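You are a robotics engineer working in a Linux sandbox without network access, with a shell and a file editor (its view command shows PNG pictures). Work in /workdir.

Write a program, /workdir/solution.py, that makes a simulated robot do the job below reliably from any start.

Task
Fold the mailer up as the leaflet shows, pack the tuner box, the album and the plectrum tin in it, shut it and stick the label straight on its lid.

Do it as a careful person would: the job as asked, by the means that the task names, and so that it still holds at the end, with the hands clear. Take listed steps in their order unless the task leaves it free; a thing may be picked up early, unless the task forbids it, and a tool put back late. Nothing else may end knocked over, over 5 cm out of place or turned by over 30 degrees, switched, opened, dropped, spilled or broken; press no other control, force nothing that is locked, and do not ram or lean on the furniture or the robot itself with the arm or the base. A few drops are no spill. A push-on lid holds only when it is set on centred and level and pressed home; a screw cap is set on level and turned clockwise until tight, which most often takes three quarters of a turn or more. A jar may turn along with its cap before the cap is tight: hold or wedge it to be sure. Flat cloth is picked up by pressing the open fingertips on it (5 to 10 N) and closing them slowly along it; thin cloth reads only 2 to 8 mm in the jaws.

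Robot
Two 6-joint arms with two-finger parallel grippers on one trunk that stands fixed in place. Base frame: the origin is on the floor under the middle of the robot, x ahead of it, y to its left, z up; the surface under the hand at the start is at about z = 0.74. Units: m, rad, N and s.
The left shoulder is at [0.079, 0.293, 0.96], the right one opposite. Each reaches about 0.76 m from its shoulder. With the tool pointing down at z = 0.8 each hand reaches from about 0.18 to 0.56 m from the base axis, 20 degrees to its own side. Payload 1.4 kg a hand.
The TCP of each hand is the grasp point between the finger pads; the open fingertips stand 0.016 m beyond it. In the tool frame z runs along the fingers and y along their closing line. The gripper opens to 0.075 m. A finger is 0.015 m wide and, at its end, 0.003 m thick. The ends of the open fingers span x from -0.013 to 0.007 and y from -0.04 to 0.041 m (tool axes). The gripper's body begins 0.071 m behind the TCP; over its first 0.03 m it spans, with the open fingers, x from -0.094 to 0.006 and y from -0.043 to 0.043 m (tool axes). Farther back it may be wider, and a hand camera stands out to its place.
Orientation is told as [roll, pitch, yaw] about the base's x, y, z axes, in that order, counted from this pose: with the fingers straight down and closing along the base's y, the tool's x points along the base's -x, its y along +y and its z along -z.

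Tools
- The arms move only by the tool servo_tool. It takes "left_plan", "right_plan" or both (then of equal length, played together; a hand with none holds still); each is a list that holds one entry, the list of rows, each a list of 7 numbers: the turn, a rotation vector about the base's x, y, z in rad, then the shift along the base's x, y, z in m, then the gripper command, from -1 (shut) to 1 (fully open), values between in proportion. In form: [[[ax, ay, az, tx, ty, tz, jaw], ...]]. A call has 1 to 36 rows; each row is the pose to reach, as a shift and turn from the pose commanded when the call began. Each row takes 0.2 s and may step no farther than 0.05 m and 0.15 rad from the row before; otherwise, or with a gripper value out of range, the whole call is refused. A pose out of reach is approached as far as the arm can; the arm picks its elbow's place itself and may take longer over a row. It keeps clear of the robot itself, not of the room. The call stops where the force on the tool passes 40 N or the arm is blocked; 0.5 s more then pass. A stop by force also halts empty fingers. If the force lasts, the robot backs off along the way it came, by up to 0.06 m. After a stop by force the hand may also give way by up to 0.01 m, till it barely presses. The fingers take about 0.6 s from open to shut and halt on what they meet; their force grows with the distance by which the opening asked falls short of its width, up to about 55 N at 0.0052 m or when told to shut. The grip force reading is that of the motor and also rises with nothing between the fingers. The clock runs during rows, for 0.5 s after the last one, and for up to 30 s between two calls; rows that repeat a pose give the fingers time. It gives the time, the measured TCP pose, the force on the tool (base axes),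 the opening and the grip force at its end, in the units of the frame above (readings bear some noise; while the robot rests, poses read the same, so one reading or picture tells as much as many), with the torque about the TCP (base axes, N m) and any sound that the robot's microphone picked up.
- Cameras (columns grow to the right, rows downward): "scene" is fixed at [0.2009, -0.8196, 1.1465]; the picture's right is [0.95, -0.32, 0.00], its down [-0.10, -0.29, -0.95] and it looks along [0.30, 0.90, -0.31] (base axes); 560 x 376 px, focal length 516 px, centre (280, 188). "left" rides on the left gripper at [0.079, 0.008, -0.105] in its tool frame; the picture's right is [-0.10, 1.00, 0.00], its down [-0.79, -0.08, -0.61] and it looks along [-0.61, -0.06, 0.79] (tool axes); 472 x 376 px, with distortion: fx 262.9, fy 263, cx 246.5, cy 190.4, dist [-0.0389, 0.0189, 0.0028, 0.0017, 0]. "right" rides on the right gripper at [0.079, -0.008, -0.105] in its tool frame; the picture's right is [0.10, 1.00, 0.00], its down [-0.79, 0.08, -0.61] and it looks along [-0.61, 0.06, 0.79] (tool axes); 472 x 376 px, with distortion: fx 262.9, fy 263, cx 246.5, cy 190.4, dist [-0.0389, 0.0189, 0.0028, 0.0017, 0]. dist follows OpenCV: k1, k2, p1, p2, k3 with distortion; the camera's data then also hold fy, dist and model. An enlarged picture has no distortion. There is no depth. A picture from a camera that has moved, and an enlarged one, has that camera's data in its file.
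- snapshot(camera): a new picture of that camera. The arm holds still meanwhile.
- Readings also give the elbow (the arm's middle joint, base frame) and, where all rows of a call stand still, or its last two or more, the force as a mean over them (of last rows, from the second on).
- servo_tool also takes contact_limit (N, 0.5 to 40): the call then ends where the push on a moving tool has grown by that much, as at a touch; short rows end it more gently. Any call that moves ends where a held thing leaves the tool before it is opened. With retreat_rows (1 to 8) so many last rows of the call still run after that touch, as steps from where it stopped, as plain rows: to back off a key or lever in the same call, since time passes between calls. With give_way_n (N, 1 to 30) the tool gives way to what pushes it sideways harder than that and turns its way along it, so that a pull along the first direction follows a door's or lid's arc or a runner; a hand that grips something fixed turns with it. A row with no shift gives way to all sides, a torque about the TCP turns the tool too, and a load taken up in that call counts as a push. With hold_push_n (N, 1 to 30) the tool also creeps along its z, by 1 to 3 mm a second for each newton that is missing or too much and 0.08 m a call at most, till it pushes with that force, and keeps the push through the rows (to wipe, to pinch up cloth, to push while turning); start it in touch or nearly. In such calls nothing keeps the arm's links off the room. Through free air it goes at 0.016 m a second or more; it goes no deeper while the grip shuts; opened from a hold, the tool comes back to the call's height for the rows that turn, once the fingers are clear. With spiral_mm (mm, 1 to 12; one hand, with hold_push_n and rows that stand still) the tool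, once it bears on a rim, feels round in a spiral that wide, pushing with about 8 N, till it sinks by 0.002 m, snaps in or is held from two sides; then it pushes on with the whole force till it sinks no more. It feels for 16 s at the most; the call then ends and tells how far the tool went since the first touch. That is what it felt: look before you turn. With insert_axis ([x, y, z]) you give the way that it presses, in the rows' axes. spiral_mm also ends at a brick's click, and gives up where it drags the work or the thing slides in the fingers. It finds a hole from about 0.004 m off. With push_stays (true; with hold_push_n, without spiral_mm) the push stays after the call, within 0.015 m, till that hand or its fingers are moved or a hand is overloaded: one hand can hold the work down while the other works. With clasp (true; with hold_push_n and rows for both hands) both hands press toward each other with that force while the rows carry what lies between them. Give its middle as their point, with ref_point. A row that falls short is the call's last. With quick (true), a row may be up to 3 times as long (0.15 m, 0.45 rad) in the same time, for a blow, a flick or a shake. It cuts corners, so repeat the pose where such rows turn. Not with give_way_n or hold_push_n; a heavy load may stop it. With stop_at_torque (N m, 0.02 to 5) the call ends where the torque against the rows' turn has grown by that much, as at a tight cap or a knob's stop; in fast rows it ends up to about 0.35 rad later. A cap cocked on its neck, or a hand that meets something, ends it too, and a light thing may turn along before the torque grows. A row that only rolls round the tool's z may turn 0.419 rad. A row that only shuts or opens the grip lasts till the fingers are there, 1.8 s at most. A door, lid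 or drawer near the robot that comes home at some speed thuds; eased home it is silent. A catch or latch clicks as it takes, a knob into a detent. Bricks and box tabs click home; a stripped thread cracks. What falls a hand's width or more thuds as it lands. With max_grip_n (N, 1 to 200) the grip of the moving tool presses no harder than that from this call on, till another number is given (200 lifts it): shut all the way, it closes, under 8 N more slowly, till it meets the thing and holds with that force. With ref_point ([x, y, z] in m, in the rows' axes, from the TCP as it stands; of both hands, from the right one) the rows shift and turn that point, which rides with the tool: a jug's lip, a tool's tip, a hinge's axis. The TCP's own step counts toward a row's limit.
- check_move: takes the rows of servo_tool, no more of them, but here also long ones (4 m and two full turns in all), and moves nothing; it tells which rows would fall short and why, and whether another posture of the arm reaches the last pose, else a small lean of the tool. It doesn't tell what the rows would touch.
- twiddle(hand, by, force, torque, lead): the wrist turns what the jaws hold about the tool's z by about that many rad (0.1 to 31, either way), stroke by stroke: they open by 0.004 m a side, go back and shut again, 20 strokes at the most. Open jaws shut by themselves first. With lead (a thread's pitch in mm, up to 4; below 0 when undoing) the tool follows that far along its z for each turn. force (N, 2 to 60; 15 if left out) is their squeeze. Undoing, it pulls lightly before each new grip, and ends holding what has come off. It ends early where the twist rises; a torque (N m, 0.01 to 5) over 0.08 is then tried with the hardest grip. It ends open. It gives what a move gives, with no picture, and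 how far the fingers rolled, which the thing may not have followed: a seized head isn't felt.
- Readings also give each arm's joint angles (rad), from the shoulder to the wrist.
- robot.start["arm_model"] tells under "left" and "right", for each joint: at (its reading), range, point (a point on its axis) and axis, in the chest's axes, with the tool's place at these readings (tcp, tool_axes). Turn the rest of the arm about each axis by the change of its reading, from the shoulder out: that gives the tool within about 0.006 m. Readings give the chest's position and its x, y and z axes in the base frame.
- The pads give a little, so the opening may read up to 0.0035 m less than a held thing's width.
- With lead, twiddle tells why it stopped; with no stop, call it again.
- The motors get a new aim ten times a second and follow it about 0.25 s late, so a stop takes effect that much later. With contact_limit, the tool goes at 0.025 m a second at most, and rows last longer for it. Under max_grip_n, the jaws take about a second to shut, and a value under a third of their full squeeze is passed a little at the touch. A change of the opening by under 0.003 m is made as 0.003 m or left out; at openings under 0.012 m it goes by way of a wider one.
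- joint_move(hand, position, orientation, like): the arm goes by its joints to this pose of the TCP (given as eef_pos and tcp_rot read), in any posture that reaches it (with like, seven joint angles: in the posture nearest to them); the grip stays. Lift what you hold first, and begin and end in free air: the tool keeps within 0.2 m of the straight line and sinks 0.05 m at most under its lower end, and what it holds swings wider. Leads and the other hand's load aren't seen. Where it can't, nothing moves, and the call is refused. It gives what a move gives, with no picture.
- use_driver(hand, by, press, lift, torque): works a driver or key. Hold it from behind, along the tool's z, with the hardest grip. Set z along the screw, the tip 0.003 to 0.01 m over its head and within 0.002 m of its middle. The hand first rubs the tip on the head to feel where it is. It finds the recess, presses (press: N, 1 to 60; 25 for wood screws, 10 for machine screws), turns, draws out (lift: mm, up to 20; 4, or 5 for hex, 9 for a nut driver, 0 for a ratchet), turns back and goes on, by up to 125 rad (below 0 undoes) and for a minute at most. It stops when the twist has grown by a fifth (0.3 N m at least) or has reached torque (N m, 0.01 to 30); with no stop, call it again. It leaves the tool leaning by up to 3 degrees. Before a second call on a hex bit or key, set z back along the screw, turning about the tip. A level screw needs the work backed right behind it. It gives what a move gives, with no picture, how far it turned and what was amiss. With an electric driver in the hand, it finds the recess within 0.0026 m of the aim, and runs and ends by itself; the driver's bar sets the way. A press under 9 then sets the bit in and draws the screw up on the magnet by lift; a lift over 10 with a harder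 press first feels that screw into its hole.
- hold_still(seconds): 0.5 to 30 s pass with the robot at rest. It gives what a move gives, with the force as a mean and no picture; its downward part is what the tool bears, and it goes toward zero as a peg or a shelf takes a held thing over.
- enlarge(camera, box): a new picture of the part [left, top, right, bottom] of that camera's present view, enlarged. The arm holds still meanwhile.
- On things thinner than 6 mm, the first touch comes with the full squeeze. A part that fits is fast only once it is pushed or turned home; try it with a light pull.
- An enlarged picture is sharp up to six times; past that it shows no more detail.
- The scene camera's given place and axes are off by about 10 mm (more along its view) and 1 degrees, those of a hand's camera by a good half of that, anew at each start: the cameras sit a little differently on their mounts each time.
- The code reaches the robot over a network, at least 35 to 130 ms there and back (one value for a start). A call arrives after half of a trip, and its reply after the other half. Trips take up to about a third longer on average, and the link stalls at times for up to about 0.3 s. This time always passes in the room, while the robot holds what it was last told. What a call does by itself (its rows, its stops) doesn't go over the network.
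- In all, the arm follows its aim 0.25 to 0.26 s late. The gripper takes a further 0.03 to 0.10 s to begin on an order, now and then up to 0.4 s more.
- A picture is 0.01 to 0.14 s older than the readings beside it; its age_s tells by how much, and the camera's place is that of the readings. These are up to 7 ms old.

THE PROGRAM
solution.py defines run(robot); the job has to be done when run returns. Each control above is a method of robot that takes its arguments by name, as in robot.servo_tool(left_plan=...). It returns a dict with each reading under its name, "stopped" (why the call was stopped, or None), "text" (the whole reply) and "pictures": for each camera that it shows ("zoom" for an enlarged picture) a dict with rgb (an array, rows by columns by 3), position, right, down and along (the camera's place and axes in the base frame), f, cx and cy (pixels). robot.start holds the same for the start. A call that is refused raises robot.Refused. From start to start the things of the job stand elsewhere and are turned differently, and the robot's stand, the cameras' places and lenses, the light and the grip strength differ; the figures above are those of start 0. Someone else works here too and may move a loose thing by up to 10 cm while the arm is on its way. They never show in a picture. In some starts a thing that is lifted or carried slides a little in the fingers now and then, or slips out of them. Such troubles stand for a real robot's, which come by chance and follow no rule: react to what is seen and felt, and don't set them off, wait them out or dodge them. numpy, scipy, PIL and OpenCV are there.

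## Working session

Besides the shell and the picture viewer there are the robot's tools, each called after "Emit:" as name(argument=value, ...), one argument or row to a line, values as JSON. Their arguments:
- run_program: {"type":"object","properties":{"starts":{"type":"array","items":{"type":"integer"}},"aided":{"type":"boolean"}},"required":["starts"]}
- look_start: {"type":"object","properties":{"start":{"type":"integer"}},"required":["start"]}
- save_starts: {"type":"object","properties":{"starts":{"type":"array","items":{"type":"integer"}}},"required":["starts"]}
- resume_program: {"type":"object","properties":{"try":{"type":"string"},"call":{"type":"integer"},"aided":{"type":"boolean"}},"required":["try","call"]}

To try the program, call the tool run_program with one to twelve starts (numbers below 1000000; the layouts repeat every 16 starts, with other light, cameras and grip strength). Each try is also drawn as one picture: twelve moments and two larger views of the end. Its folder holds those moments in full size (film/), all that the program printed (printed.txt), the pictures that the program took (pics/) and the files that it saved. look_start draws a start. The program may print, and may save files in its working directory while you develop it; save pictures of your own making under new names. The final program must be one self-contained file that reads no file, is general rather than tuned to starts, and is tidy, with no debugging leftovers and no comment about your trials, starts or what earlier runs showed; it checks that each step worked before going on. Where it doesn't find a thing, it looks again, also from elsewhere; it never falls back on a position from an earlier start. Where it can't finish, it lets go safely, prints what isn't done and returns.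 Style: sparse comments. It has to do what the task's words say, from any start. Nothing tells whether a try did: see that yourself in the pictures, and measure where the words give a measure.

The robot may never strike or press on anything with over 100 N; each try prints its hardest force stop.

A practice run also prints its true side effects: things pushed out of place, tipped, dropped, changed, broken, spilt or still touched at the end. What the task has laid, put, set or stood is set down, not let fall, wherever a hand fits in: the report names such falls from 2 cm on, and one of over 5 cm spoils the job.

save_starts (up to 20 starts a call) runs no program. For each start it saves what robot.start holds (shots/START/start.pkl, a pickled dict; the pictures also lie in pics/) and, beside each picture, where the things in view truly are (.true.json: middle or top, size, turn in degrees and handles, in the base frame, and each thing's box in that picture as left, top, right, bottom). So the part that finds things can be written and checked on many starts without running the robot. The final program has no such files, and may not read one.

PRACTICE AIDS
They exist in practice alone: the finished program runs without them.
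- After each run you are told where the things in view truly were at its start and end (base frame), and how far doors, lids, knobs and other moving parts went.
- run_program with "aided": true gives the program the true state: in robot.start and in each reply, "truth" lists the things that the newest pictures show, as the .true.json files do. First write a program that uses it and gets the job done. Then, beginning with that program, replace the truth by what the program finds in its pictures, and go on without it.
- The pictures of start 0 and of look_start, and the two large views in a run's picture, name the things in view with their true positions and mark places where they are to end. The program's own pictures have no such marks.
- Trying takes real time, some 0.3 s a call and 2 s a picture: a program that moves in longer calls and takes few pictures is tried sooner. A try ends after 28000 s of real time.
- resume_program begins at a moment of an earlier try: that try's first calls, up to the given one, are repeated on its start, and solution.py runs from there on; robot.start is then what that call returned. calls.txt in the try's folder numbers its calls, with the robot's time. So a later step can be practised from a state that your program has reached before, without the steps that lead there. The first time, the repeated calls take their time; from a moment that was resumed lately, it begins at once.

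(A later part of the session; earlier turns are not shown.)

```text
truly, at the start (base frame, m): mailer middle [0.324, -0.087, 0.741], turned -91.0 degrees; tuner box middle [0.447, 0.258, 0.749], turned -147.0 degrees; mailer inside top [0.328, -0.087, 0.743], turned -91.0 degrees; album middle [0.515, 0.158, 0.748], turned -170.0 degrees; plectrum tin middle [0.26, 0.208, 0.748], turned -129.0 degrees; label middle [0.467, -0.363, 0.815], turned -78.0 degrees; mailer right outer wall middle [0.322, -0.226, 0.741], turned to 0.0 degrees (shut 90.0, open 0.0); mailer front wall middle [0.226, -0.085, 0.741], turned to 0.0 degrees (shut 90.0, open 0.0); mailer right front ear middle [0.225, -0.22, 0.741], turned to -0.0 degrees (shut 90.0, open 0.0); mailer right wall top middle [0.321, -0.261, 0.741], turned to 0.0 degrees (shut 90.0, open 0.0); mailer back wall middle [0.422, -0.088, 0.741], turned to -0.0 degrees (shut 90.0, open 0.0); mailer right back ear middle [0.419, -0.223, 0.741], turned to 0.0 degrees (shut 90.0, open 0.0); mailer right inner wall middle [0.321, -0.296, 0.741], turned to 0.0 degrees (shut 90.0, open 0.0); mailer left outer wall middle [0.325, 0.053, 0.741], turned to 0.0 degrees (shut 90.0, open 0.0); mailer left front ear middle [0.229, 0.05, 0.741], turned to -0.0 degrees (shut 90.0, open 0.0); mailer lid middle [0.518, -0.089, 0.741], turned to -0.0 degrees (shut 90.0, open 0.0)
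truly, at the end (base frame, m): label middle [0.357, 0.003, 0.804], turned -91.0 degrees; mailer right wall top middle [0.352, -0.081, 0.804], turned to 92.4 degrees (shut 90.0, open 0.0); mailer left wall top middle [0.356, 0.129, 0.804], turned to 92.1 degrees (shut 90.0, open 0.0); mailer right lid wing middle [0.352, -0.072, 0.779], turned to 92.3 degrees (shut 90.0, open 0.0); mailer right outer wall middle [0.352, -0.084, 0.773], turned to 89.6 degrees (shut 90.0, open 0.0); mailer left lid wing middle [0.356, 0.12, 0.779], turned to 92.6 degrees (shut 90.0, open 0.0); mailer right inner wall middle [0.352, -0.077, 0.773], turned to 86.9 degrees (shut 90.0, open 0.0); mailer left outer wall middle [0.356, 0.133, 0.773], turned to 89.6 degrees (shut 90.0, open 0.0); mailer left inner wall middle [0.356, 0.126, 0.773], turned to 87.2 degrees (shut 90.0, open 0.0); mailer lid middle [0.355, 0.024, 0.802], turned to 90.8 degrees (shut 90.0, open 0.0); mailer front wall middle [0.287, 0.026, 0.773], turned to 89.2 degrees (shut 90.0, open 0.0); mailer tuck flap middle [0.29, 0.026, 0.772], turned to 88.8 degrees (shut 90.0, open 0.0); label feeder middle [0.493, -0.358, 0.777], turned -78.0 degrees
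truly, parts that move: mailer right outer wall turns from 90 (shut) to 0 (open) degrees: 0 at the start, 0 to 90.4 on the way, 89.6 at the end; mailer front wall turns from 90 (shut) to 0 (open) degrees: 0 at the start, -0.1 to 145 on the way, 89.2 at the end; mailer right front ear turns from 90 (shut) to 0 (open) degrees: -0 at the start, -20.1 to 151.1 on the way, 89.6 at the end; mailer right wall top turns from 90 (shut) to 0 (open) degrees: 0 at the start, 0 to 98.3 on the way, 92.4 at the end; mailer back wall turns from 90 (shut) to 0 (open) degrees: -0 at the start, -0.1 to 147.9 on the way, 91.2 at the end; mailer right back ear turns from 90 (shut) to 0 (open) degrees: 0 at the start, -13.4 to 157.8 on the way, 89.6 at the end; mailer right inner wall turns from 90 (shut) to 0 (open) degrees: 0 at the start, 0 to 110.5 on the way, 86.9 at the end; mailer left outer wall turns from 90 (shut) to 0 (open) degrees: 0 at the start, -0.1 to 90.4 on the way, 89.6 at the end
DONE 20

start 56: the program ran to its end; ended at 1786 s after 806 calls; force stops 0; side effects: none; picture: runs/090_start56/film.png
truly, at the start (base frame, m): mailer middle [0.334, -0.023, 0.741], turned -75.0 degrees; tuner box middle [0.42, 0.273, 0.749], turned -60.0 degrees; mailer inside top [0.337, -0.022, 0.743], turned -75.0 degrees; album middle [0.568, 0.243, 0.748], turned 164.0 degrees; plectrum tin middle [0.284, 0.309, 0.748], turned 4.0 degrees; label middle [0.532, -0.329, 0.815], turned -93.0 degrees; mailer left inner wall middle [0.281, 0.18, 0.741], turned to 0.0 degrees (shut 90.0, open 0.0); mailer left wall top middle [0.29, 0.146, 0.741], turned to 0.0 degrees (shut 90.0, open 0.0); mailer left back ear middle [0.393, 0.132, 0.741], turned to 0.0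 degrees (shut 90.0, open 0.0); mailer left outer wall middle [0.299, 0.113, 0.741], turned to 0.0 degrees (shut 90.0, open 0.0); mailer left lid wing middle [0.493, 0.143, 0.741], turned to 0.0 degrees (shut 90.0, open 0.0); mailer front wall middle [0.239, -0.047, 0.741], turned to 0.0 degrees (shut 90.0, open 0.0); mailer left front ear middle [0.206, 0.083, 0.741], turned to -0.0 degrees (shut 90.0, open 0.0); mailer right front ear middle [0.274, -0.178, 0.741], turned to -0.0 degrees (shut 90.0, open 0.0); mailer right outer wall middle [0.369, -0.158, 0.741], turned to 0.0 degrees (shut 90.0, open 0.0); mailer back wall middle [0.429, 0.002, 0.741], turned to -0.0 degrees (shut 90.0, open 0.0)
truly, at the end (base frame, m): mailer middle [0.355, 0.006, 0.741], turned -91.0 degrees; mailer left wall top middle [0.358, 0.111, 0.804], turned to 92.5 degrees (shut 90.0, open 0.0); mailer lid middle [0.355, 0.006, 0.802], turned to 90.8 degrees (shut 90.0, open 0.0); mailer left lid wing middle [0.357, 0.102, 0.779], turned to 92.5 degrees (shut 90.0, open 0.0); mailer back wall middle [0.421, 0.004, 0.773], turned to 91.2 degrees (shut 90.0, open 0.0); mailer left inner wall middle [0.357, 0.107, 0.773], turned to 86.8 degrees (shut 90.0, open 0.0); mailer left outer wall middle [0.358, 0.114, 0.773], turned to 89.6 degrees (shut 90.0, open 0.0); mailer right wall top middle [0.352, -0.099, 0.804], turned to 92.8 degrees (shut 90.0, open 0.0); mailer front wall middle [0.288, 0.007, 0.773], turned to 89.2 degrees (shut 90.0, open 0.0); mailer tuck flap middle [0.291, 0.007, 0.772], turned to 88.8 degrees (shut 90.0, open 0.0); mailer right lid wing middle [0.352, -0.09, 0.779], turned to 92.3 degrees (shut 90.0, open 0.0); mailer right inner wall middle [0.352, -0.096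, 0.773], turned to 86.6 degrees (shut 90.0, open 0.0); mailer right outer wall middle [0.352, -0.103, 0.773], turned to 89.6 degrees (shut 90.0, open 0.0); leaflet middle [0.833, 0.031, 0.873], turned -101.0 degrees; label feeder middle [0.558, -0.331, 0.777], turned -93.0 degrees
truly, parts that move: mailer left inner wall turns from 90 (shut) to 0 (open) degrees: 0 at the start, -0.1 to 109.2 on the way, 86.8 at the end; mailer left wall top turns from 90 (shut) to 0 (open) degrees: 0 at the start, 0 to 98.8 on the way, 92.5 at the end; mailer left back ear turns from 90 (shut) to 0 (open) degrees: 0 at the start, -27.8 to 154.2 on the way, 89.6 at the end; mailer left outer wall turns from 90 (shut) to 0 (open) degrees: 0 at the start, -0.1 to 90.4 on the way, 89.6 at the end; mailer left lid wing turns from 90 (shut) to 0 (open) degrees: 0 at the start, -1.7 to 161.3 on the way, 92.5 at the end; mailer front wall turns from 90 (shut) to 0 (open) degrees: 0 at the start, 0 to 144.6 on the way, 89.2 at the end; mailer left front ear turns from 90 (shut) to 0 (open) degrees: -0 at the start, -19 to 143.5 on the way, 89.6 at the end; mailer right front ear turns from 90 (shut) to 0 (open) degrees: -0 at the start, -19 to 150.7 on the way, 89.6 at the end
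STOPPED at 18 stick the label on the label isn't in the hand

start 59: the program ran to its end; ended at 1399 s after 646 calls; force stops 0; side effects: none; picture: runs/090_start59/film.png
truly, at the start (base frame, m): mailer middle [0.451, 0.023, 0.741], turned -124.0 degrees; tuner box middle [0.515, 0.325, 0.749], turned -86.0 degrees; mailer inside top [0.454, 0.021, 0.743], turned -124.0 degrees; album middle [0.69, 0.208, 0.748], turned -127.0 degrees; plectrum tin middle [0.363, 0.254, 0.748], turned 112.0 degrees; label middle [0.523, -0.302, 0.815], turned -99.0 degrees; mailer front wall middle [0.37, 0.078, 0.741], turned to 0.0 degrees (shut 90.0, open 0.0); label feeder middle [0.549, -0.306, 0.777], turned -99.0 degrees; mailer left front ear middle [0.447, 0.189, 0.741], turned to -0.0 degrees (shut 90.0, open 0.0); mailer right front ear middle [0.295, -0.034, 0.741], turned to -0.0 degrees (shut 90.0, open 0.0); mailer left outer wall middle [0.53, 0.139, 0.741], turned to 0.0 degrees (shut 90.0, open 0.0); mailer left wall top middle [0.55, 0.167, 0.741], turned to 0.0 degrees (shut 90.0, open 0.0); mailer right outer wall middle [0.372, -0.092, 0.741], turned to 0.0 degrees (shut 90.0, open 0.0); mailer left inner wall middle [0.569, 0.196, 0.741], turned to 0.0 degrees (shut 90.0, open 0.0); mailer right inner wall middle [0.333, -0.15, 0.741], turned to 0.0 degrees (shut 90.0, open 0.0); mailer right wall top middle [0.352, -0.121, 0.741], turned to 0.0 degrees (shut 90.0, open 0.0)
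truly, at the end (base frame, m): mailer middle [0.36, 0.014, 0.741], turned -92.0 degrees; tuner box middle [0.361, -0.025, 0.752], turned 86.0 degrees; mailer inside top [0.364, 0.014, 0.743], turned -92.0 degrees; album middle [0.718, 0.295, 0.748], turned -121.0 degrees; plectrum tin middle [0.358, 0.387, 0.748], turned -164.0 degrees; label middle [0.523, -0.302, 0.815], turned -99.0 degrees; leaflet middle [0.878, 0.051, 0.873], turned -80.0 degrees; mailer left lid wing middle [0.431, 0.133, 0.871], turned to -0.0 degrees (shut 90.0, open 0.0); mailer right lid wing middle [0.423, -0.108, 0.871], turned to 0.6 degrees (shut 90.0, open 0.0); mailer tuck flap middle [0.428, 0.012, 0.962], turned to -1.0 degrees (shut 90.0, open 0.0); mailer right wall top middle [0.357, -0.091, 0.804], turned to 92.2 degrees (shut 90.0, open 0.0); mailer left outer wall middle [0.363, 0.123, 0.773], turned to 89.6 degrees (shut 90.0, open 0.0); mailer left wall top middle [0.363, 0.119, 0.804], turned to 93.3 degrees (shut 90.0, open 0.0); mailer left inner wall middle [0.363, 0.115, 0.773], turned to 86.0 degrees (shut 90.0, open 0.0); mailer back wall middle [0.427, 0.012, 0.773], turned to 89.4 degrees (shut 90.0, open 0.0); mailer lid middle [0.427, 0.012, 0.869], turned to 0.7 degrees (shut 90.0, open 0.0)
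truly, parts that move: mailer front wall turns from 90 (shut) to 0 (open) degrees: 0 at the start, 0 to 144.4 on the way, 90 at the end; mailer left front ear turns from 90 (shut) to 0 (open) degrees: -0 at the start, -18.6 to 141.8 on the way, 89.6 at the end; mailer right front ear turns from 90 (shut) to 0 (open) degrees: -0 at the start, -18.6 to 152.8 on the way, 89.6 at the end; mailer left outer wall turns from 90 (shut) to 0 (open) degrees: 0 at the start, 0 to 90.4 on the way, 89.6 at the end; mailer left wall top turns from 90 (shut) to 0 (open) degrees: 0 at the start, 0 to 98.3 on the way, 93.3 at the end; mailer right outer wall turns from 90 (shut) to 0 (open) degrees: 0 at the start, 0 to 90.4 on the way, 89.6 at the end; mailer left inner wall turns from 90 (shut) to 0 (open) degrees: 0 at the start, -0.1 to 109.5 on the way, 86 at the end; mailer right inner wall turns from 90 (shut) to 0 (open) degrees: 0 at the start, 0 to 107.2 on the way, 87.2 at the end
STOPPED at 11 pack the album the album could not be picked up

start 60: the program ran to its end; ended at 1887 s after 886 calls; force stops 0; side effects: none; picture: runs/090_start60/film.png
truly, at the start (base frame, m): mailer middle [0.352, -0.069, 0.741], turned -92.0 degrees; tuner box middle [0.377, 0.244, 0.749], turned 17.0 degrees; mailer inside top [0.356, -0.069, 0.743], turned -92.0 degrees; album middle [0.518, 0.217, 0.748], turned -145.0 degrees; plectrum tin middle [0.254, 0.236, 0.748], turned 54.0 degrees; label middle [0.497, -0.344, 0.815], turned -101.0 degrees; mailer right outer wall middle [0.347, -0.209, 0.741], turned to 0.0 degrees (shut 90.0, open 0.0); mailer right wall top middle [0.346, -0.244, 0.741], turned to 0.0 degrees (shut 90.0, open 0.0); mailer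 right back ear middle [0.444, -0.207, 0.741], turned to 0.0 degrees (shut 90.0, open 0.0); mailer right front ear middle [0.251, -0.201, 0.741], turned to -0.0 degrees (shut 90.0, open 0.0); mailer right inner wall middle [0.345, -0.278, 0.741], turned to 0.0 degrees (shut 90.0, open 0.0); mailer back wall middle [0.45, -0.073, 0.741], turned to -0.0 degrees (shut 90.0, open 0.0); mailer front wall middle [0.255, -0.066, 0.741], turned to 0.0 degrees (shut 90.0, open 0.0); mailer right lid wing middle [0.544, -0.197, 0.741], turned to 0.0 degrees (shut 90.0, open 0.0); mailer lid middle [0.547, -0.076, 0.741], turned to -0.0 degrees (shut 90.0, open 0.0); label feeder middle [0.522, -0.349, 0.777], turned -101.0 degrees
truly, at the end (base frame, m): label middle [0.363, -0.014, 0.804], turned -96.0 degrees; mailer left wall top middle [0.372, 0.112, 0.804], turned to 92.2 degrees (shut 90.0, open 0.0); mailer right wall top middle [0.351, -0.097, 0.804], turned to 92.8 degrees (shut 90.0, open 0.0); mailer left front ear middle [0.335, 0.116, 0.772], turned to 89.6 degrees (shut 90.0, open 0.0); mailer left lid wing middle [0.371, 0.103, 0.779], turned to 92.4 degrees (shut 90.0, open 0.0); mailer left outer wall middle [0.372, 0.115, 0.773], turned to 89.6 degrees (shut 90.0, open 0.0); mailer left inner wall middle [0.372, 0.108, 0.773], turned to 87.2 degrees (shut 90.0, open 0.0); mailer right lid wing middle [0.352, -0.088, 0.779], turned to 92.5 degrees (shut 90.0, open 0.0); mailer right outer wall middle [0.351, -0.101, 0.773], turned to 89.6 degrees (shut 90.0, open 0.0); mailer right inner wall middle [0.352, -0.094, 0.773], turned to 86.5 degrees (shut 90.0, open 0.0); mailer lid middle [0.362, 0.007, 0.802], turned to 90.9 degrees (shut 90.0, open 0.0);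 mailer front wall middle [0.295, 0.014, 0.773], turned to 89.2 degrees (shut 90.0, open 0.0); mailer tuck flap middle [0.298, 0.014, 0.772], turned to 88.8 degrees (shut 90.0, open 0.0)
truly, parts that move: mailer right outer wall turns from 90 (shut) to 0 (open) degrees: 0 at the start, 0 to 90.4 on the way, 89.6 at the end; mailer right wall top turns from 90 (shut) to 0 (open) degrees: 0 at the start, 0 to 98.1 on the way, 92.8 at the end; mailer right back ear turns from 90 (shut) to 0 (open) degrees: 0 at the start, -13.5 to 157.9 on the way, 89.6 at the end; mailer right front ear turns from 90 (shut) to 0 (open) degrees: -0 at the start, -24.8 to 150.4 on the way, 89.6 at the end; mailer right inner wall turns from 90 (shut) to 0 (open) degrees: 0 at the start, 0 to 104.2 on the way, 86.5 at the end; mailer back wall turns from 90 (shut) to 0 (open) degrees: -0 at the start, -0 to 147.8 on the way, 91.2 at the end; mailer front wall turns from 90 (shut) to 0 (open) degrees: 0 at the start, 0 to 146.7 on the way, 89.2 at the end; mailer right lid wing turns from 90 (shut) to 0 (open) degrees: 0 at the start, 0 to 164.3 on the way, 92.5 at the end
DONE 20

start 61: the program ran to its end; ended at 1702 s after 772 calls; force stops 1, the hardest at 40 N; side effects: none; picture: runs/090_start61/film.png
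truly, at the start (base frame, m): mailer middle [0.337, -0.132, 0.741], turned -63.0 degrees; tuner box middle [0.33, 0.212, 0.749], turned -102.0 degrees; mailer inside top [0.341, -0.13, 0.743], turned -63.0 degrees; album middle [0.486, 0.19, 0.748], turned 24.0 degrees; plectrum tin middle [0.23, 0.155, 0.748], turned 2.0 degrees; label middle [0.479, -0.434, 0.815], turned -84.0 degrees; mailer left inner wall middle [0.241, 0.054, 0.741], turned to 0.0 degrees (shut 90.0, open 0.0); mailer left wall top middle [0.257, 0.023, 0.741], turned to 0.0 degrees (shut 90.0, open 0.0); mailer right front ear middle [0.313, -0.296, 0.741], turned to -0.0 degrees (shut 90.0, open 0.0); mailer right outer wall middle [0.401, -0.256, 0.741], turned to 0.0 degrees (shut 90.0, open 0.0); mailer front wall middle [0.25, -0.177, 0.741], turned to 0.0 degrees (shut 90.0, open 0.0); mailer left outer wall middle [0.273, -0.008, 0.741], turned to 0.0 degrees (shut 90.0, open 0.0); mailer right wall top middle [0.417, -0.287, 0.741], turned to 0.0 degrees (shut 90.0, open 0.0); mailer left back ear middle [0.361, 0.032, 0.741], turned to 0.0 degrees (shut 90.0, open 0.0); mailer right inner wall middle [0.433, -0.318, 0.741], turned to 0.0 degrees (shut 90.0, open 0.0); mailer right back ear middle [0.485, -0.207, 0.741], turned to 0.0 degrees (shut 90.0, open 0.0)
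truly, at the end (base frame, m): mailer middle [0.367, 0.013, 0.741], turned -96.0 degrees; label middle [0.368, -0.013, 0.804], turned -94.0 degrees; mailer left wall top middle [0.379, 0.117, 0.804], turned to 92.3 degrees (shut 90.0, open 0.0); mailer right wall top middle [0.356, -0.092, 0.804], turned to 92.3 degrees (shut 90.0, open 0.0); mailer left lid wing middle [0.377, 0.108, 0.779], turned to 92.7 degrees (shut 90.0, open 0.0); mailer left outer wall middle [0.379, 0.12, 0.773], turned to 89.6 degrees (shut 90.0, open 0.0); mailer right lid wing middle [0.357, -0.083, 0.779], turned to 92.9 degrees (shut 90.0, open 0.0); mailer right outer wall middle [0.356, -0.095, 0.773], turned to 89.6 degrees (shut 90.0, open 0.0); mailer left inner wall middle [0.378, 0.113, 0.773], turned to 87.1 degrees (shut 90.0, open 0.0); mailer right inner wall middle [0.357, -0.088, 0.773], turned to 87.0 degrees (shut 90.0, open 0.0); mailer lid middle [0.368, 0.013, 0.802], turned to 90.9 degrees (shut 90.0, open 0.0); mailer front wall middle [0.301, 0.02, 0.773], turned to 89.2 degrees (shut 90.0, open 0.0); mailer tuck flap middle [0.304, 0.019, 0.772], turned to 88.7 degrees (shut 90.0, open 0.0)
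truly, parts that move: mailer left inner wall turns from 90 (shut) to 0 (open) degrees: 0 at the start, 0 to 109.8 on the way, 87.1 at the end; mailer left wall top turns from 90 (shut) to 0 (open) degrees: 0 at the start, 0 to 98.6 on the way, 92.3 at the end; mailer right front ear turns from 90 (shut) to 0 (open) degrees: -0 at the start, -21.6 to 152.8 on the way, 89.6 at the end; mailer right outer wall turns from 90 (shut) to 0 (open) degrees: 0 at the start, 0 to 90.4 on the way, 89.6 at the end; mailer front wall turns from 90 (shut) to 0 (open) degrees: 0 at the start, 0 to 145.6 on the way, 89.2 at the end; mailer left outer wall turns from 90 (shut) to 0 (open) degrees: 0 at the start, -0.1 to 90.4 on the way, 89.6 at the end; mailer right wall top turns from 90 (shut) to 0 (open) degrees: 0 at the start, 0 to 98.3 on the way, 92.3 at the end; mailer left back ear turns from 90 (shut) to 0 (open) degrees: 0 at the start, -25.9 to 159.8 on the way, 89.6 at the end
DONE 20

start 52: the program ran to its end; ended at 2194 s after 1152 calls; force stops 1, the hardest at 40 N; side effects: none; picture: runs/090_start52/film.png
truly, at the start (base frame, m): mailer middle [0.417, 0.001, 0.741], turned -85.0 degrees; tuner box middle [0.536, 0.284, 0.749], turned -3.0 degrees; mailer inside top [0.421, 0.002, 0.743], turned -85.0 degrees; album middle [0.648, 0.322, 0.748], turned 68.0 degrees; plectrum tin middle [0.405, 0.314, 0.748], turned 26.0 degrees; label middle [0.59, -0.22, 0.815], turned -90.0 degrees; mailer left inner wall middle [0.4, 0.21, 0.741], turned to 0.0 degrees (shut 90.0, open 0.0); mailer left wall top middle [0.403, 0.176, 0.741], turned to 0.0 degrees (shut 90.0, open 0.0); mailer left front ear middle [0.309, 0.128, 0.741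], turned to -0.0 degrees (shut 90.0, open 0.0); mailer left outer wall middle [0.405, 0.141, 0.741], turned to 0.0 degrees (shut 90.0, open 0.0); mailer right inner wall middle [0.434, -0.207, 0.741], turned to 0.0 degrees (shut 90.0, open 0.0); mailer left back ear middle [0.502, 0.144, 0.741], turned to 0.0 degrees (shut 90.0, open 0.0); mailer right wall top middle [0.431, -0.173, 0.741], turned to 0.0 degrees (shut 90.0, open 0.0); mailer front wall middle [0.32, -0.007, 0.741], turned to 0.0 degrees (shut 90.0, open 0.0); mailer right front ear middle [0.332, -0.141, 0.741], turned to -0.0 degrees (shut 90.0, open 0.0); mailer right outer wall middle [0.429, -0.138, 0.741], turned to 0.0 degrees (shut 90.0, open 0.0)
truly, at the end (base frame, m): label middle [0.389, -0.004, 0.804], turned -90.0 degrees; mailer left wall top middle [0.388, 0.123, 0.804], turned to 91.8 degrees (shut 90.0, open 0.0); mailer right wall top middle [0.382, -0.087, 0.804], turned to 92.6 degrees (shut 90.0, open 0.0); mailer left lid wing middle [0.387, 0.114, 0.779], turned to 91.6 degrees (shut 90.0, open 0.0); mailer left outer wall middle [0.388, 0.127, 0.773], turned to 89.6 degrees (shut 90.0, open 0.0); mailer left inner wall middle [0.388, 0.119, 0.773], turned to 87.6 degrees (shut 90.0, open 0.0); mailer right lid wing middle [0.382, -0.077, 0.779], turned to 93.4 degrees (shut 90.0, open 0.0); mailer right outer wall middle [0.382, -0.09, 0.773], turned to 89.6 degrees (shut 90.0, open 0.0); mailer right inner wall middle [0.382, -0.083, 0.773], turned to 86.7 degrees (shut 90.0, open 0.0); mailer lid middle [0.385, 0.018, 0.802], turned to 90.9 degrees (shut 90.0, open 0.0); mailer front wall middle [0.318, 0.02, 0.773], turned to 89.2 degrees (shut 90.0, open 0.0); mailer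 tuck flap middle [0.321, 0.02, 0.772], turned to 88.7 degrees (shut 90.0, open 0.0)
truly, parts that move: mailer left inner wall turns from 90 (shut) to 0 (open) degrees: 0 at the start, -0.1 to 105.5 on the way, 87.6 at the end; mailer left wall top turns from 90 (shut) to 0 (open) degrees: 0 at the start, 0 to 98.3 on the way, 91.8 at the end; mailer left front ear turns from 90 (shut) to 0 (open) degrees: -0 at the start, -10.5 to 140.2 on the way, 89.6 at the end; mailer left outer wall turns from 90 (shut) to 0 (open) degrees: 0 at the start, 0 to 90.4 on the way, 89.6 at the end; mailer right inner wall turns from 90 (shut) to 0 (open) degrees: 0 at the start, -0.1 to 104.9 on the way, 86.7 at the end; mailer left back ear turns from 90 (shut) to 0 (open) degrees: 0 at the start, -27.8 to 158.8 on the way, 89.6 at the end; mailer right wall top turns from 90 (shut) to 0 (open) degrees: 0 at the start, 0 to 98.2 on the way, 92.6 at the end; mailer front wall turns from 90 (shut) to 0 (open) degrees: 0 at the start, 0 to 141.2 on the way, 89.2 at the end
DONE 20

start 58: the program ran to its end; ended at 1571 s after 710 calls; force stops 0; side effects: none; picture: runs/090_start58/film.png
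truly, at the start (base frame, m): mailer middle [0.334, 0.061, 0.741], turned -98.0 degrees; tuner box middle [0.457, 0.365, 0.749], turned 88.0 degrees; mailer inside top [0.338, 0.061, 0.743], turned -98.0 degrees; album middle [0.571, 0.39, 0.748], turned -20.0 degrees; plectrum tin middle [0.321, 0.416, 0.748], turned 74.0 degrees; label middle [0.499, -0.239, 0.815], turned -82.0 degrees; mailer right front ear middle [0.219, -0.058, 0.741], turned to -0.0 degrees (shut 90.0, open 0.0); mailer right outer wall middle [0.314, -0.077, 0.741], turned to 0.0 degrees (shut 90.0, open 0.0); mailer left inner wall middle [0.364, 0.268, 0.741], turned to 0.0 degrees (shut 90.0, open 0.0); mailer right wall top middle [0.309, -0.112, 0.741], turned to 0.0 degrees (shut 90.0, open 0.0); mailer front wall middle [0.237, 0.075, 0.741], turned to 0.0 degrees (shut 90.0, open 0.0); mailer left wall top middle [0.359, 0.234, 0.741], turned to 0.0 degrees (shut 90.0, open 0.0); mailer right inner wall middle [0.304, -0.146, 0.741], turned to 0.0 degrees (shut 90.0, open 0.0); mailer left outer wall middle [0.354, 0.2, 0.741], turned to 0.0 degrees (shut 90.0, open 0.0); mailer right back ear middle [0.41, -0.086, 0.741], turned to 0.0 degrees (shut 90.0, open 0.0); mailer left front ear middle [0.258, 0.209, 0.741], turned to -0.0 degrees (shut 90.0, open 0.0)
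truly, at the end (base frame, m): label middle [0.363, -0.009, 0.804], turned -96.0 degrees; mailer left wall top middle [0.374, 0.118, 0.804], turned to 92.2 degrees (shut 90.0, open 0.0); mailer right wall top middle [0.352, -0.091, 0.805], turned to 90.2 degrees (shut 90.0, open 0.0); mailer left lid wing middle [0.372, 0.109, 0.779], turned to 92.4 degrees (shut 90.0, open 0.0); mailer left outer wall middle [0.374, 0.121, 0.773], turned to 89.6 degrees (shut 90.0, open 0.0); mailer left inner wall middle [0.373, 0.114, 0.773], turned to 87.2 degrees (shut 90.0, open 0.0); mailer right lid wing middle [0.352, -0.082, 0.779], turned to 92.6 degrees (shut 90.0, open 0.0); mailer right outer wall middle [0.351, -0.095, 0.773], turned to 89.6 degrees (shut 90.0, open 0.0); mailer right inner wall middle [0.352, -0.088, 0.773], turned to 89.1 degrees (shut 90.0, open 0.0); mailer lid middle [0.363, 0.013, 0.802], turned to 90.9 degrees (shut 90.0, open 0.0); mailer front wall middle [0.296, 0.02, 0.773], turned to 89.3 degrees (shut 90.0, open 0.0); mailer tuck flap middle [0.299, 0.02, 0.772], turned to 88.7 degrees (shut 90.0, open 0.0); label feeder middle [0.525, -0.235, 0.777], turned -82.0 degrees
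truly, parts that move: mailer right front ear turns from 90 (shut) to 0 (open) degrees: -0 at the start, -24.9 to 153.7 on the way, 89.6 at the end; mailer right outer wall turns from 90 (shut) to 0 (open) degrees: 0 at the start, 0 to 90.4 on the way, 89.6 at the end; mailer left inner wall turns from 90 (shut) to 0 (open) degrees: 0 at the start, -0.1 to 107.9 on the way, 87.2 at the end; mailer right wall top turns from 90 (shut) to 0 (open) degrees: 0 at the start, 0 to 98.3 on the way, 90.2 at the end; mailer front wall turns from 90 (shut) to 0 (open) degrees: 0 at the start, 0 to 146.8 on the way, 89.3 at the end; mailer left wall top turns from 90 (shut) to 0 (open) degrees: 0 at the start, 0 to 98.2 on the way, 92.2 at the end; mailer right inner wall turns from 90 (shut) to 0 (open) degrees: 0 at the start, 0 to 109.1 on the way, 89.1 at the end; mailer left outer wall turns from 90 (shut) to 0 (open) degrees: 0 at the start, 0 to 90.4 on the way, 89.6 at the end
DONE 20

start 55: the program ran to its end; ended at 1845 s after 854 calls; force stops 0; side effects: none; picture: runs/090_start55/film.png
truly, at the start (base frame, m): mailer middle [0.357, -0.152, 0.741], turned -107.0 degrees; tuner box middle [0.413, 0.193, 0.749], turned -82.0 degrees; mailer inside top [0.361, -0.154, 0.743], turned -107.0 degrees; album middle [0.608, 0.075, 0.748], turned 138.0 degrees; plectrum tin middle [0.297, 0.194, 0.748], turned 51.0 degrees; label middle [0.445, -0.439, 0.815], turned -88.0 degrees; mailer right outer wall middle [0.315, -0.286, 0.741], turned to 0.0 degrees (shut 90.0, open 0.0); mailer right wall top middle [0.305, -0.319, 0.741], turned to 0.0 degrees (shut 90.0, open 0.0); mailer right front ear middle [0.224, -0.253, 0.741], turned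 to -0.0 degrees (shut 90.0, open 0.0); mailer right back ear middle [0.409, -0.31, 0.741], turned to 0.0 degrees (shut 90.0, open 0.0); mailer front wall middle [0.263, -0.123, 0.741], turned to 0.0 degrees (shut 90.0, open 0.0); mailer right inner wall middle [0.295, -0.352, 0.741], turned to 0.0 degrees (shut 90.0, open 0.0); mailer back wall middle [0.451, -0.182, 0.741], turned to -0.0 degrees (shut 90.0, open 0.0); mailer right lid wing middle [0.508, -0.326, 0.741], turned to 0.0 degrees (shut 90.0, open 0.0); mailer lid middle [0.543, -0.21, 0.741], turned to -0.0 degrees (shut 90.0, open 0.0); mailer left outer wall middle [0.398, -0.019, 0.741], turned to 0.0 degrees (shut 90.0, open 0.0)
truly, at the end (base frame, m): label middle [0.361, 0.003, 0.804], turned -91.0 degrees; mailer left wall top middle [0.36, 0.131, 0.804], turned to 92.1 degrees (shut 90.0, open 0.0); mailer right wall top middle [0.357, -0.079, 0.804], turned to 91.4 degrees (shut 90.0, open 0.0); mailer left lid wing middle [0.36, 0.122, 0.779], turned to 92.6 degrees (shut 90.0, open 0.0); mailer left outer wall middle [0.361, 0.135, 0.773], turned to 89.6 degrees (shut 90.0, open 0.0); mailer left inner wall middle [0.36, 0.127, 0.773], turned to 87.3 degrees (shut 90.0, open 0.0); mailer right lid wing middle [0.357, -0.07, 0.779], turned to 92.5 degrees (shut 90.0, open 0.0); mailer right outer wall middle [0.357, -0.082, 0.773], turned to 89.6 degrees (shut 90.0, open 0.0); mailer right inner wall middle [0.357, -0.075, 0.773], turned to 88.0 degrees (shut 90.0, open 0.0); mailer lid middle [0.359, 0.026, 0.802], turned to 90.9 degrees (shut 90.0, open 0.0); mailer front wall middle [0.292, 0.027, 0.773], turned to 89.2 degrees (shut 90.0, open 0.0); mailer tuck flap middle [0.295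, 0.027, 0.772], turned to 88.7 degrees (shut 90.0, open 0.0)
truly, parts that move: mailer right outer wall turns from 90 (shut) to 0 (open) degrees: 0 at the start, 0 to 90.4 on the way, 89.6 at the end; mailer right wall top turns from 90 (shut) to 0 (open) degrees: 0 at the start, 0 to 98.3 on the way, 91.4 at the end; mailer right front ear turns from 90 (shut) to 0 (open) degrees: -0 at the start, -21.1 to 151.5 on the way, 89.6 at the end; mailer right back ear turns from 90 (shut) to 0 (open) degrees: 0 at the start, -13.4 to 157.2 on the way, 89.6 at the end; mailer front wall turns from 90 (shut) to 0 (open) degrees: 0 at the start, 0 to 145.4 on the way, 89.2 at the end; mailer right inner wall turns from 90 (shut) to 0 (open) degrees: 0 at the start, 0 to 106.4 on the way, 88 at the end; mailer back wall turns from 90 (shut) to 0 (open) degrees: -0 at the start, -0 to 147.8 on the way, 91.1 at the end; mailer right lid wing turns from 90 (shut) to 0 (open) degrees: 0 at the start, 0 to 161 on the way, 92.5 at the end
DONE 20

start 57: the program ran to its end; ended at 1659 s after 746 calls; force stops 1, the hardest at 40 N; side effects: none; picture: runs/090_start57/film.png
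truly, at the start (base frame, m): mailer middle [0.433, 0.034, 0.741], turned -107.0 degrees; tuner box middle [0.352, 0.353, 0.749], turned 142.0 degrees; mailer inside top [0.437, 0.033, 0.743], turned -107.0 degrees; album middle [0.554, 0.331, 0.748], turned -171.0 degrees; plectrum tin middle [0.625, 0.25, 0.748], turned 67.0 degrees; label middle [0.531, -0.246, 0.815], turned -84.0 degrees; mailer right inner wall middle [0.373, -0.166, 0.742], turned to 0.0 degrees (shut 90.0, open 0.0); mailer right wall top middle [0.383, -0.133, 0.742], turned to 0.0 degrees (shut 90.0, open 0.0); label feeder middle [0.557, -0.243, 0.777], turned -84.0 degrees; mailer right outer wall middle [0.393, -0.1, 0.742], turned to 0.0 degrees (shut 90.0, open 0.0); mailer right front ear middle [0.302, -0.067, 0.741], turned to -0.0 degrees (shut 90.0, open 0.0); mailer right back ear middle [0.487, -0.123, 0.742], turned to 0.0 degrees (shut 90.0, open 0.0)
truly, at the end (base frame, m): label middle [0.36, -0.011, 0.804], turned -96.0 degrees; mailer left wall top middle [0.371, 0.116, 0.805], turned to 90.1 degrees (shut 90.0, open 0.0); mailer right wall top middle [0.349, -0.093, 0.804], turned to 92.2 degrees (shut 90.0, open 0.0); mailer left front ear middle [0.334, 0.12, 0.772], turned to 89.6 degrees (shut 90.0, open 0.0); mailer left lid wing middle [0.369, 0.107, 0.779], turned to 92.4 degrees (shut 90.0, open 0.0); mailer right lid wing middle [0.349, -0.084, 0.779], turned to 93.0 degrees (shut 90.0, open 0.0); mailer right outer wall middle [0.348, -0.097, 0.773], turned to 89.6 degrees (shut 90.0, open 0.0); mailer left outer wall middle [0.371, 0.119, 0.773], turned to 89.6 degrees (shut 90.0, open 0.0); mailer left inner wall middle [0.37, 0.112, 0.773], turned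 to 89.3 degrees (shut 90.0, open 0.0); mailer right inner wall middle [0.349, -0.089, 0.773], turned to 87.2 degrees (shut 90.0, open 0.0); mailer lid middle [0.36, 0.011, 0.802], turned to 90.9 degrees (shut 90.0, open 0.0); mailer front wall middle [0.293, 0.018, 0.773], turned to 89.2 degrees (shut 90.0, open 0.0); mailer tuck flap middle [0.296, 0.018, 0.772], turned to 88.7 degrees (shut 90.0, open 0.0)
truly, parts that move: mailer right inner wall turns from 90 (shut) to 0 (open) degrees: 0 at the start, -0.1 to 111 on the way, 87.2 at the end; mailer right wall top turns from 90 (shut) to 0 (open) degrees: 0 at the start, 0 to 98.3 on the way, 92.2 at the end; mailer right outer wall turns from 90 (shut) to 0 (open) degrees: 0 at the start, 0 to 90.4 on the way, 89.6 at the end; mailer right front ear turns from 90 (shut) to 0 (open) degrees: -0 at the start, -22.1 to 147.8 on the way, 89.6 at the end; mailer right back ear turns from 90 (shut) to 0 (open) degrees: 0 at the start, -10.1 to 160.6 on the way, 89.6 at the end; mailer left front ear turns from 90 (shut) to 0 (open) degrees: 0 at the start, -22.1 to 145.1 on the way, 89.6 at the end; mailer left wall top turns from 90 (shut) to 0 (open) degrees: 0 at the start, 0 to 98 on the way, 90.1 at the end; mailer left inner wall turns from 90 (shut) to 0 (open) degrees: 0 at the start, -0.1 to 110.5 on the way, 89.3 at the end
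DONE 20
```

```bash
cd /workdir; python3 rep.py 090 170
```

```text
##### 090_start48
[2] !! call 101 stopped: stopped in row 7 (left hand): the held thing left the tool
[11] item album 0.58711827 0.54
[13] == 13 pack the plectrum tin | call 546 t 1169 | (0.366 0.012 -1) tuner [ -2 -40 12] -90/0 album [ -5 -30 29] 87/0 plect [-3 52 11] 89/0
[18] held label [ 2.8 4. -0.6] [-0.7 -0.4 -0.7] 0.23 0.91
[19] == 19 stick the label on | call 750 t 1662 |
[20] == 20 smooth the label | call 780 t 1733 |
##### 090_start50
[1] item album 0.50047016 0.25
[2] item album 0.61526126 0.39
[3] !! call 143 stopped: stopped in row 2 (left hand): force at 40 N (the readings are from after the stop); the commanded pose is now the mea
[9] !! call 425 stopped: stopped in row 6 (right hand): force at 40 N (the readings are from after the stop); the commanded pose is now the me
[13] == 13 pack the plectrum tin | call 534 t 1093 | (0.360 -0.002 -4) tuner [ 1 -43 12] -87/0 album [ 0 -28 29] -89/0 plect [ 1 47 11] -89/0
[18] held label [ 9.6 4.3 -1. ] [-0.7 0.2 -1.2] 0.22 0.85
[19] == 19 stick the label on | call 741 t 1566 | (0.363 -0.001 -4) label [ 5 -29 64] -90/2
[20] == 20 smooth the label | call 773 t 1637 |
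##### 090_start51
[1] item tuner box 0.60926443 0.63
[4] !! call 230 the right forearm leant on something, up to 4 N
[5] plan front_ear_plan r 0 [132 129 129 0 2 15 16 12 1 0]
[5] plan front_ear_plan r 0 [132 129 129 0 2 15 20 41 77 97]
[9] !! call 398 right hand out of reach, : row 4 (row 4: the arm would meet the robot's body; short by 0.003 m and 0.017 rad)
[9] !! call 409 right hand out of reach, : row 9 (row 9: the arm would meet the robot's body; short by 0.003 m and 0.017 rad)
[11] !! call 454 stopped: stopped in row 1 (left hand): the held thing left the tool
[11] item album 0.40040255 0.24
[13] == 13 pack the plectrum tin | call 524 t 1097 | (0.363 0.016 -10) tuner [ -3 -43 12] -89/0 album [ -2 -40 29] -88/0 plect [-3 42 11] -87/0
[18] held label [ 7.1 3.2 -1.9] [ 0.8 -0.6 0.2] 0.24 0.88
[19] == 19 stick the label on | call 743 t 1601 | (0.378 0.009 -7) label [ 0 -20 64] -89/2
[20] == 20 smooth the label | call 774 t 1671 | (0.378 0.009 -7) label [ 0 -20 64] -89/2
##### 090_start52
[3] FAILED: the front wall stays flat
[3] FAILED: the front wall stays flat
[4] sight 535 l 0.84 [-3.7 18. 0.5]
[4] !! call 556 the right forearm leant on something, up to 4 N
[8] !! call 701 stopped: stopped in row 1 (left hand): the held thing left the tool
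[9] sight 735 r 0.68 [-12. -15.7 -1.9]
[9] !! call 738 stopped: stopped in row 6 (right hand): force at 40 N (the readings are from after the stop); the commanded pose is now the me
[11] item album 0.13758248 0.12
[11] item album 0.03980046 0.07
[13] == 13 pack the plectrum tin | call 870 t 1595 | (0.375 0.013 -4) tuner [ 1 -58 12] 89/0 album [ 1 -27 29] -90/0 plect [ 2 47 11] 89/0
[17] look 985 3 share 0.52 moved [-1. 5.] 0.8 err [3.3 6.2] 0.8 inner_l 91/87.4(0.7) top_r 88/92.9(0.6) inner_r 92/86.5(0.0)
[17] look 1022 3 share 0.56 moved [ 3. -3.] -0.1 err [3.3 0.9] 0.6 lid 94/75.0(0.5) tuck 83/100.8(0.8) top_r 88/92.7(0.3) inner_r 92/86.6(0.0)
[17] proud 17.61
[17] FAILED: the lid isn't shut
[17] proud 16.58
[17] FAILED: the lid isn't shut
[18] held label [ 4.8 4.3 -1.1] [-0.9 0.2 0.1] 0.23 0.57
[19] == 19 stick the label on | call 1120 t 2123 | (0.385 0.018 -2) label [ 4 -22 64] -88/2
[20] == 20 smooth the label | call 1152 t 2194 |
##### 090_start53
[2] item plectrum tin 0.43067786 0.14
[2] item plectrum tin 0.6958988 0.52
[3] !! call 158 right hand out of reach, : row 4 (row 4: the arm would meet the robot's body; short by 0.005 m and 0.017 rad)
[4] plan back_plan l 0 [ 0 0 0 1 2 3 1 1 2 1 1 9 0 4 27 94 150 2]
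[4] !! call 325 right hand out of reach, : row 2 (row 2: the arm would meet the robot's body; short by 0.005 m and 0.017 rad)
[13] == 13 pack the plectrum tin | call 620 t 1242 | (0.361 0.025 -1) tuner [ -1 -39 12] -90/0 album [ -2 -30 29] -89/0 plect [-1 50 11] -90/0
[18] held label [8.9 2.5 0.1] [ 0.4 0.5 -2.9] 0.23 0.61
[19] == 19 stick the label on | call 821 t 1730 |
[20] == 20 smooth the label | call 851 t 1799 |
##### 090_start55
[2] !! call 58 stopped: stopped in row 16 (left hand): the held thing left the tool
[3] !! call 232 right hand out of reach, : row 8 (row 8: the arm would meet the robot's body; short by 0.005 m and 0.07 rad)
[4] !! call 283 right hand out of reach, : row 5 (row 5: the arm would meet the robot's body; short by 0.003 m and 0.017 rad)
[13] == 13 pack the plectrum tin | call 573 t 1189 | (0.360 0.023 -2) tuner [ -1 -38 12] 89/0 album [ -3 -26 29] -89/0 plect [-4 54 11] 89/180
[13] look 601 3 share 0.71 moved [6. 4.] -1.5 err [3.6 6.2] -0.1 lid -1/-1.0(0.1) tuck 63/63.2(0.9) top_l 88/93.2(0.9) inner_l 91/86.2(0.8) top_r 88/92.4(0.8)
[17] look 731 3 share 0.55 moved [-0. 7.] -0.2 err [0.7 7.7] -0.0 top_l 88/92.2(0.4) inner_l 91/87.2(0.9)
[18] held label [-0. -0. -0.] [-0. 0. 0.1] 0.15 0.01
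[18] FAILED: the label isn't in the hand
[18] look 767 3 share 0.55 moved [1. 0.] -0.0 err [0.8 7.8] -0.0 top_l 88/92.2(0.5) inner_l 91/87.2(0.9)
[18] held label [ 1.9 7.5 -2.4] [ 0.3 -0. -5.8] 0.22 0.61
[19] == 19 stick the label on | call 823 t 1776 |
[20] == 20 smooth the label | call 854 t 1845 |
##### 090_start56
[2] item tuner box 0.6337891 0.5
[4] look 252 2 share 0.67 moved [-1. -2.] -1.2 err [-0.1 1.1] 0.7 back 8/7.4(0.0) wing_l 0/10.2(0.0)
[12] !! call 509 stopped: stopped in row 1 (left hand): the held thing left the tool
[13] == 13 pack the plectrum tin | call 542 t 1153 | (0.358 0.005 -2) tuner [ 1 -41 12] -89/0 album [ -1 -31 29] -89/0 plect [ 1 49 11] 89/0
[18] held label [-1.4 0. -0.1] [ 0. 0.5 -0.1] 0.16 0.01
[18] FAILED: the label isn't in the hand
[18] held label [0. 0. 0.] [-0. -0. 0.] 0.15 0.0
[18] FAILED: the label isn't in the hand
[18] look 750 3 share 0.57 moved [0. 4.] 0.1 err [1.6 7.8] 0.2 top_l 88/92.5(0.9) inner_l 92/86.8(0.0) top_r 88/92.8(0.9) inner_r 91/86.6(0.3)
[18] held label [3.6 0. 0.1] [-0. -0.8 0.3] 0.13 0.01
[18] FAILED: the label isn't in the hand
[18] held label [-1.5 0. -0.1] [ 0. 0.5 -0.2] 0.17 0.01
[18] FAILED: the label isn't in the hand
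[18] STOPPED at 18 stick the label on the label isn't in the hand
##### 090_start57
[1] item album 0.5008368 0.34
[3] !! call 112 stopped: stopped in row 3 (right hand): the held thing left the tool
[4] !! call 187 right hand out of reach, : row 5 (row 5: the arm would meet the robot's body; short by 0.022 m and 0.07 rad)
[8] !! call 321 left hand out of reach, : row 4 (row 4: joint 4 at its end (1 is at the shoulder); short by 0.005 m and 0.035 rad)
[8] FAILED: the lid's wing was missed
[9] !! call 398 stopped: stopped in row 6 (right hand): force at 40 N (the readings are from after the stop); the commanded pose is now the me
[12] item plectrum tin 0.729483 0.34
[13] == 13 pack the plectrum tin | call 507 t 1104 | (0.362 0.012 -3) tuner [ -4 -36 12] 89/0 album [ 1 -35 29] -89/0 plect [ 1 44 11] -83/0
[14] !! call 542 stopped: stopped in row 18 (left hand): the held thing left the tool
[17] sight 619 l 0.81 [ 0.5 15.5 -0.2]
[18] held label [ 4.4 2.6 -1. ] [ 0.7 -0.7 0.2] 0.23 0.89
[19] == 19 stick the label on | call 715 t 1588 |
[20] == 20 smooth the label | call 746 t 1659 |
##### 090_start58
[5] plan front_ear_plan r 0 [135 133 135 0 3 19 22 16 2 0]
[5] plan front_ear_plan r 0 [135 133 135 0 3 19 25 41 73 92]
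[7] plan back_ear_plan r 0 [ 3 23 114 15 7 4 2 0 0 0 0 0 0 1]
[13] == 13 pack the plectrum tin | call 474 t 1019 | (0.361 0.014 -4) tuner [ -1 -42 12] -90/0 album [ 1 -39 29] -89/0 plect [ 4 49 11] 88/0
[18] held label [ 0.4 0.6 -2. ] [0.1 0.3 2.3] 0.23 0.86
[19] == 19 stick the label on | call 679 t 1500 | (0.363 0.013 -6) label [ 2 -22 65] -90/2
[20] == 20 smooth the label | call 710 t 1571 |
##### 090_start59
[1] item tuner box 0.62141824 0.49
[2] item album 0.42636076 0.13
[2] item album 0.70384926 0.2
[2] plan grip_plan l 0 [ 45 105]
[2] item album 0.46687844 0.09
[2] item album 0.28960878 0.24
[2] FAILED: the album could not be picked up
[11] item album 0.32236242 0.09
[11] item album 0.31518492 0.21
[11] item album 0.57176447 0.13
[11] item album 0.27014643 0.07
[11] item album 0.62306046 0.2
[11] FAILED: the album could not be picked up
[11] item album 0.54321 0.1
[11] item album 0.2719171 0.23
[11] item album 0.5258156 0.11
[11] item album 0.31225252 0.15
[11] item album 0.2921553 0.08
[11] item album 0.28891122 0.17
[11] item album 0.3123518 0.08
[11] item album 0.040515482 0.2
[11] FAILED: the album could not be picked up
[11] item album 0.4054091 0.1
[11] item album 0.4430114 0.16
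[11] item album 0.10407622 0.15
[11] item album 0.2657236 0.22
[11] item album 0.27194366 0.1
[11] item album 0.32999328 0.26
[11] FAILED: the album could not be picked up
[11] item album 0.740489 0.26
[11] plan grip_plan l 0 [ 53 138]
[11] item album 0.20658164 0.19
[11] item album 0.14109239 0.22
[11] FAILED: the album could not be picked up
[11] STOPPED at 11 pack the album the album could not be picked up
##### 090_start60
[10] !! call 520 stopped: stopped in row 23 (left hand): the held thing left the tool
[10] !! call 520 heard: thud
[12] !! call 598 stopped: stopped in row 28 (left hand): the held thing left the tool
[13] == 13 pack the plectrum tin | call 633 t 1302 | (0.364 0.006 -5) tuner [ -2 -40 12] -89/0 album [ 0 -34 29] -88/0 plect [ 1 50 11] -89/0
[18] held label [ 5.3 3.2 -1.4] [ 0.1 -0.1 0.8] 0.22 0.9
[19] == 19 stick the label on | call 854 t 1815 |
[20] == 20 smooth the label | call 886 t 1887 |
##### 090_start61
[2] item tuner box 0.73982155 0.43
[3] !! call 214 right hand out of reach, : row 8 (row 8: the arm would meet the robot's body; short by 0.004 m and 0.052 rad)
[8] !! call 375 stopped: stopped in row 1 (left hand): the held thing left the tool
[9] !! call 413 stopped: stopped in row 5 (right hand): force at 40 N (the readings are from after the stop); the commanded pose is now the me
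[13] == 13 pack the plectrum tin | call 521 t 1116 | (0.355 0.014 -2) tuner [ -1 -42 12] 89/0 album [ 0 -38 29] -89/0 plect [ 2 44 11] 89/0
[18] held label [ 3.2 0.6 -4.4] [ 0.4 0.6 -1.8] 0.21 0.67
[19] == 19 stick the label on | call 740 t 1631 | (0.367 0.012 -6) label [ 4 -26 65] -88/2
[20] == 20 smooth the label | call 772 t 1702 | (0.367 0.013 -6) label [ 4 -26 64] -88/2
```

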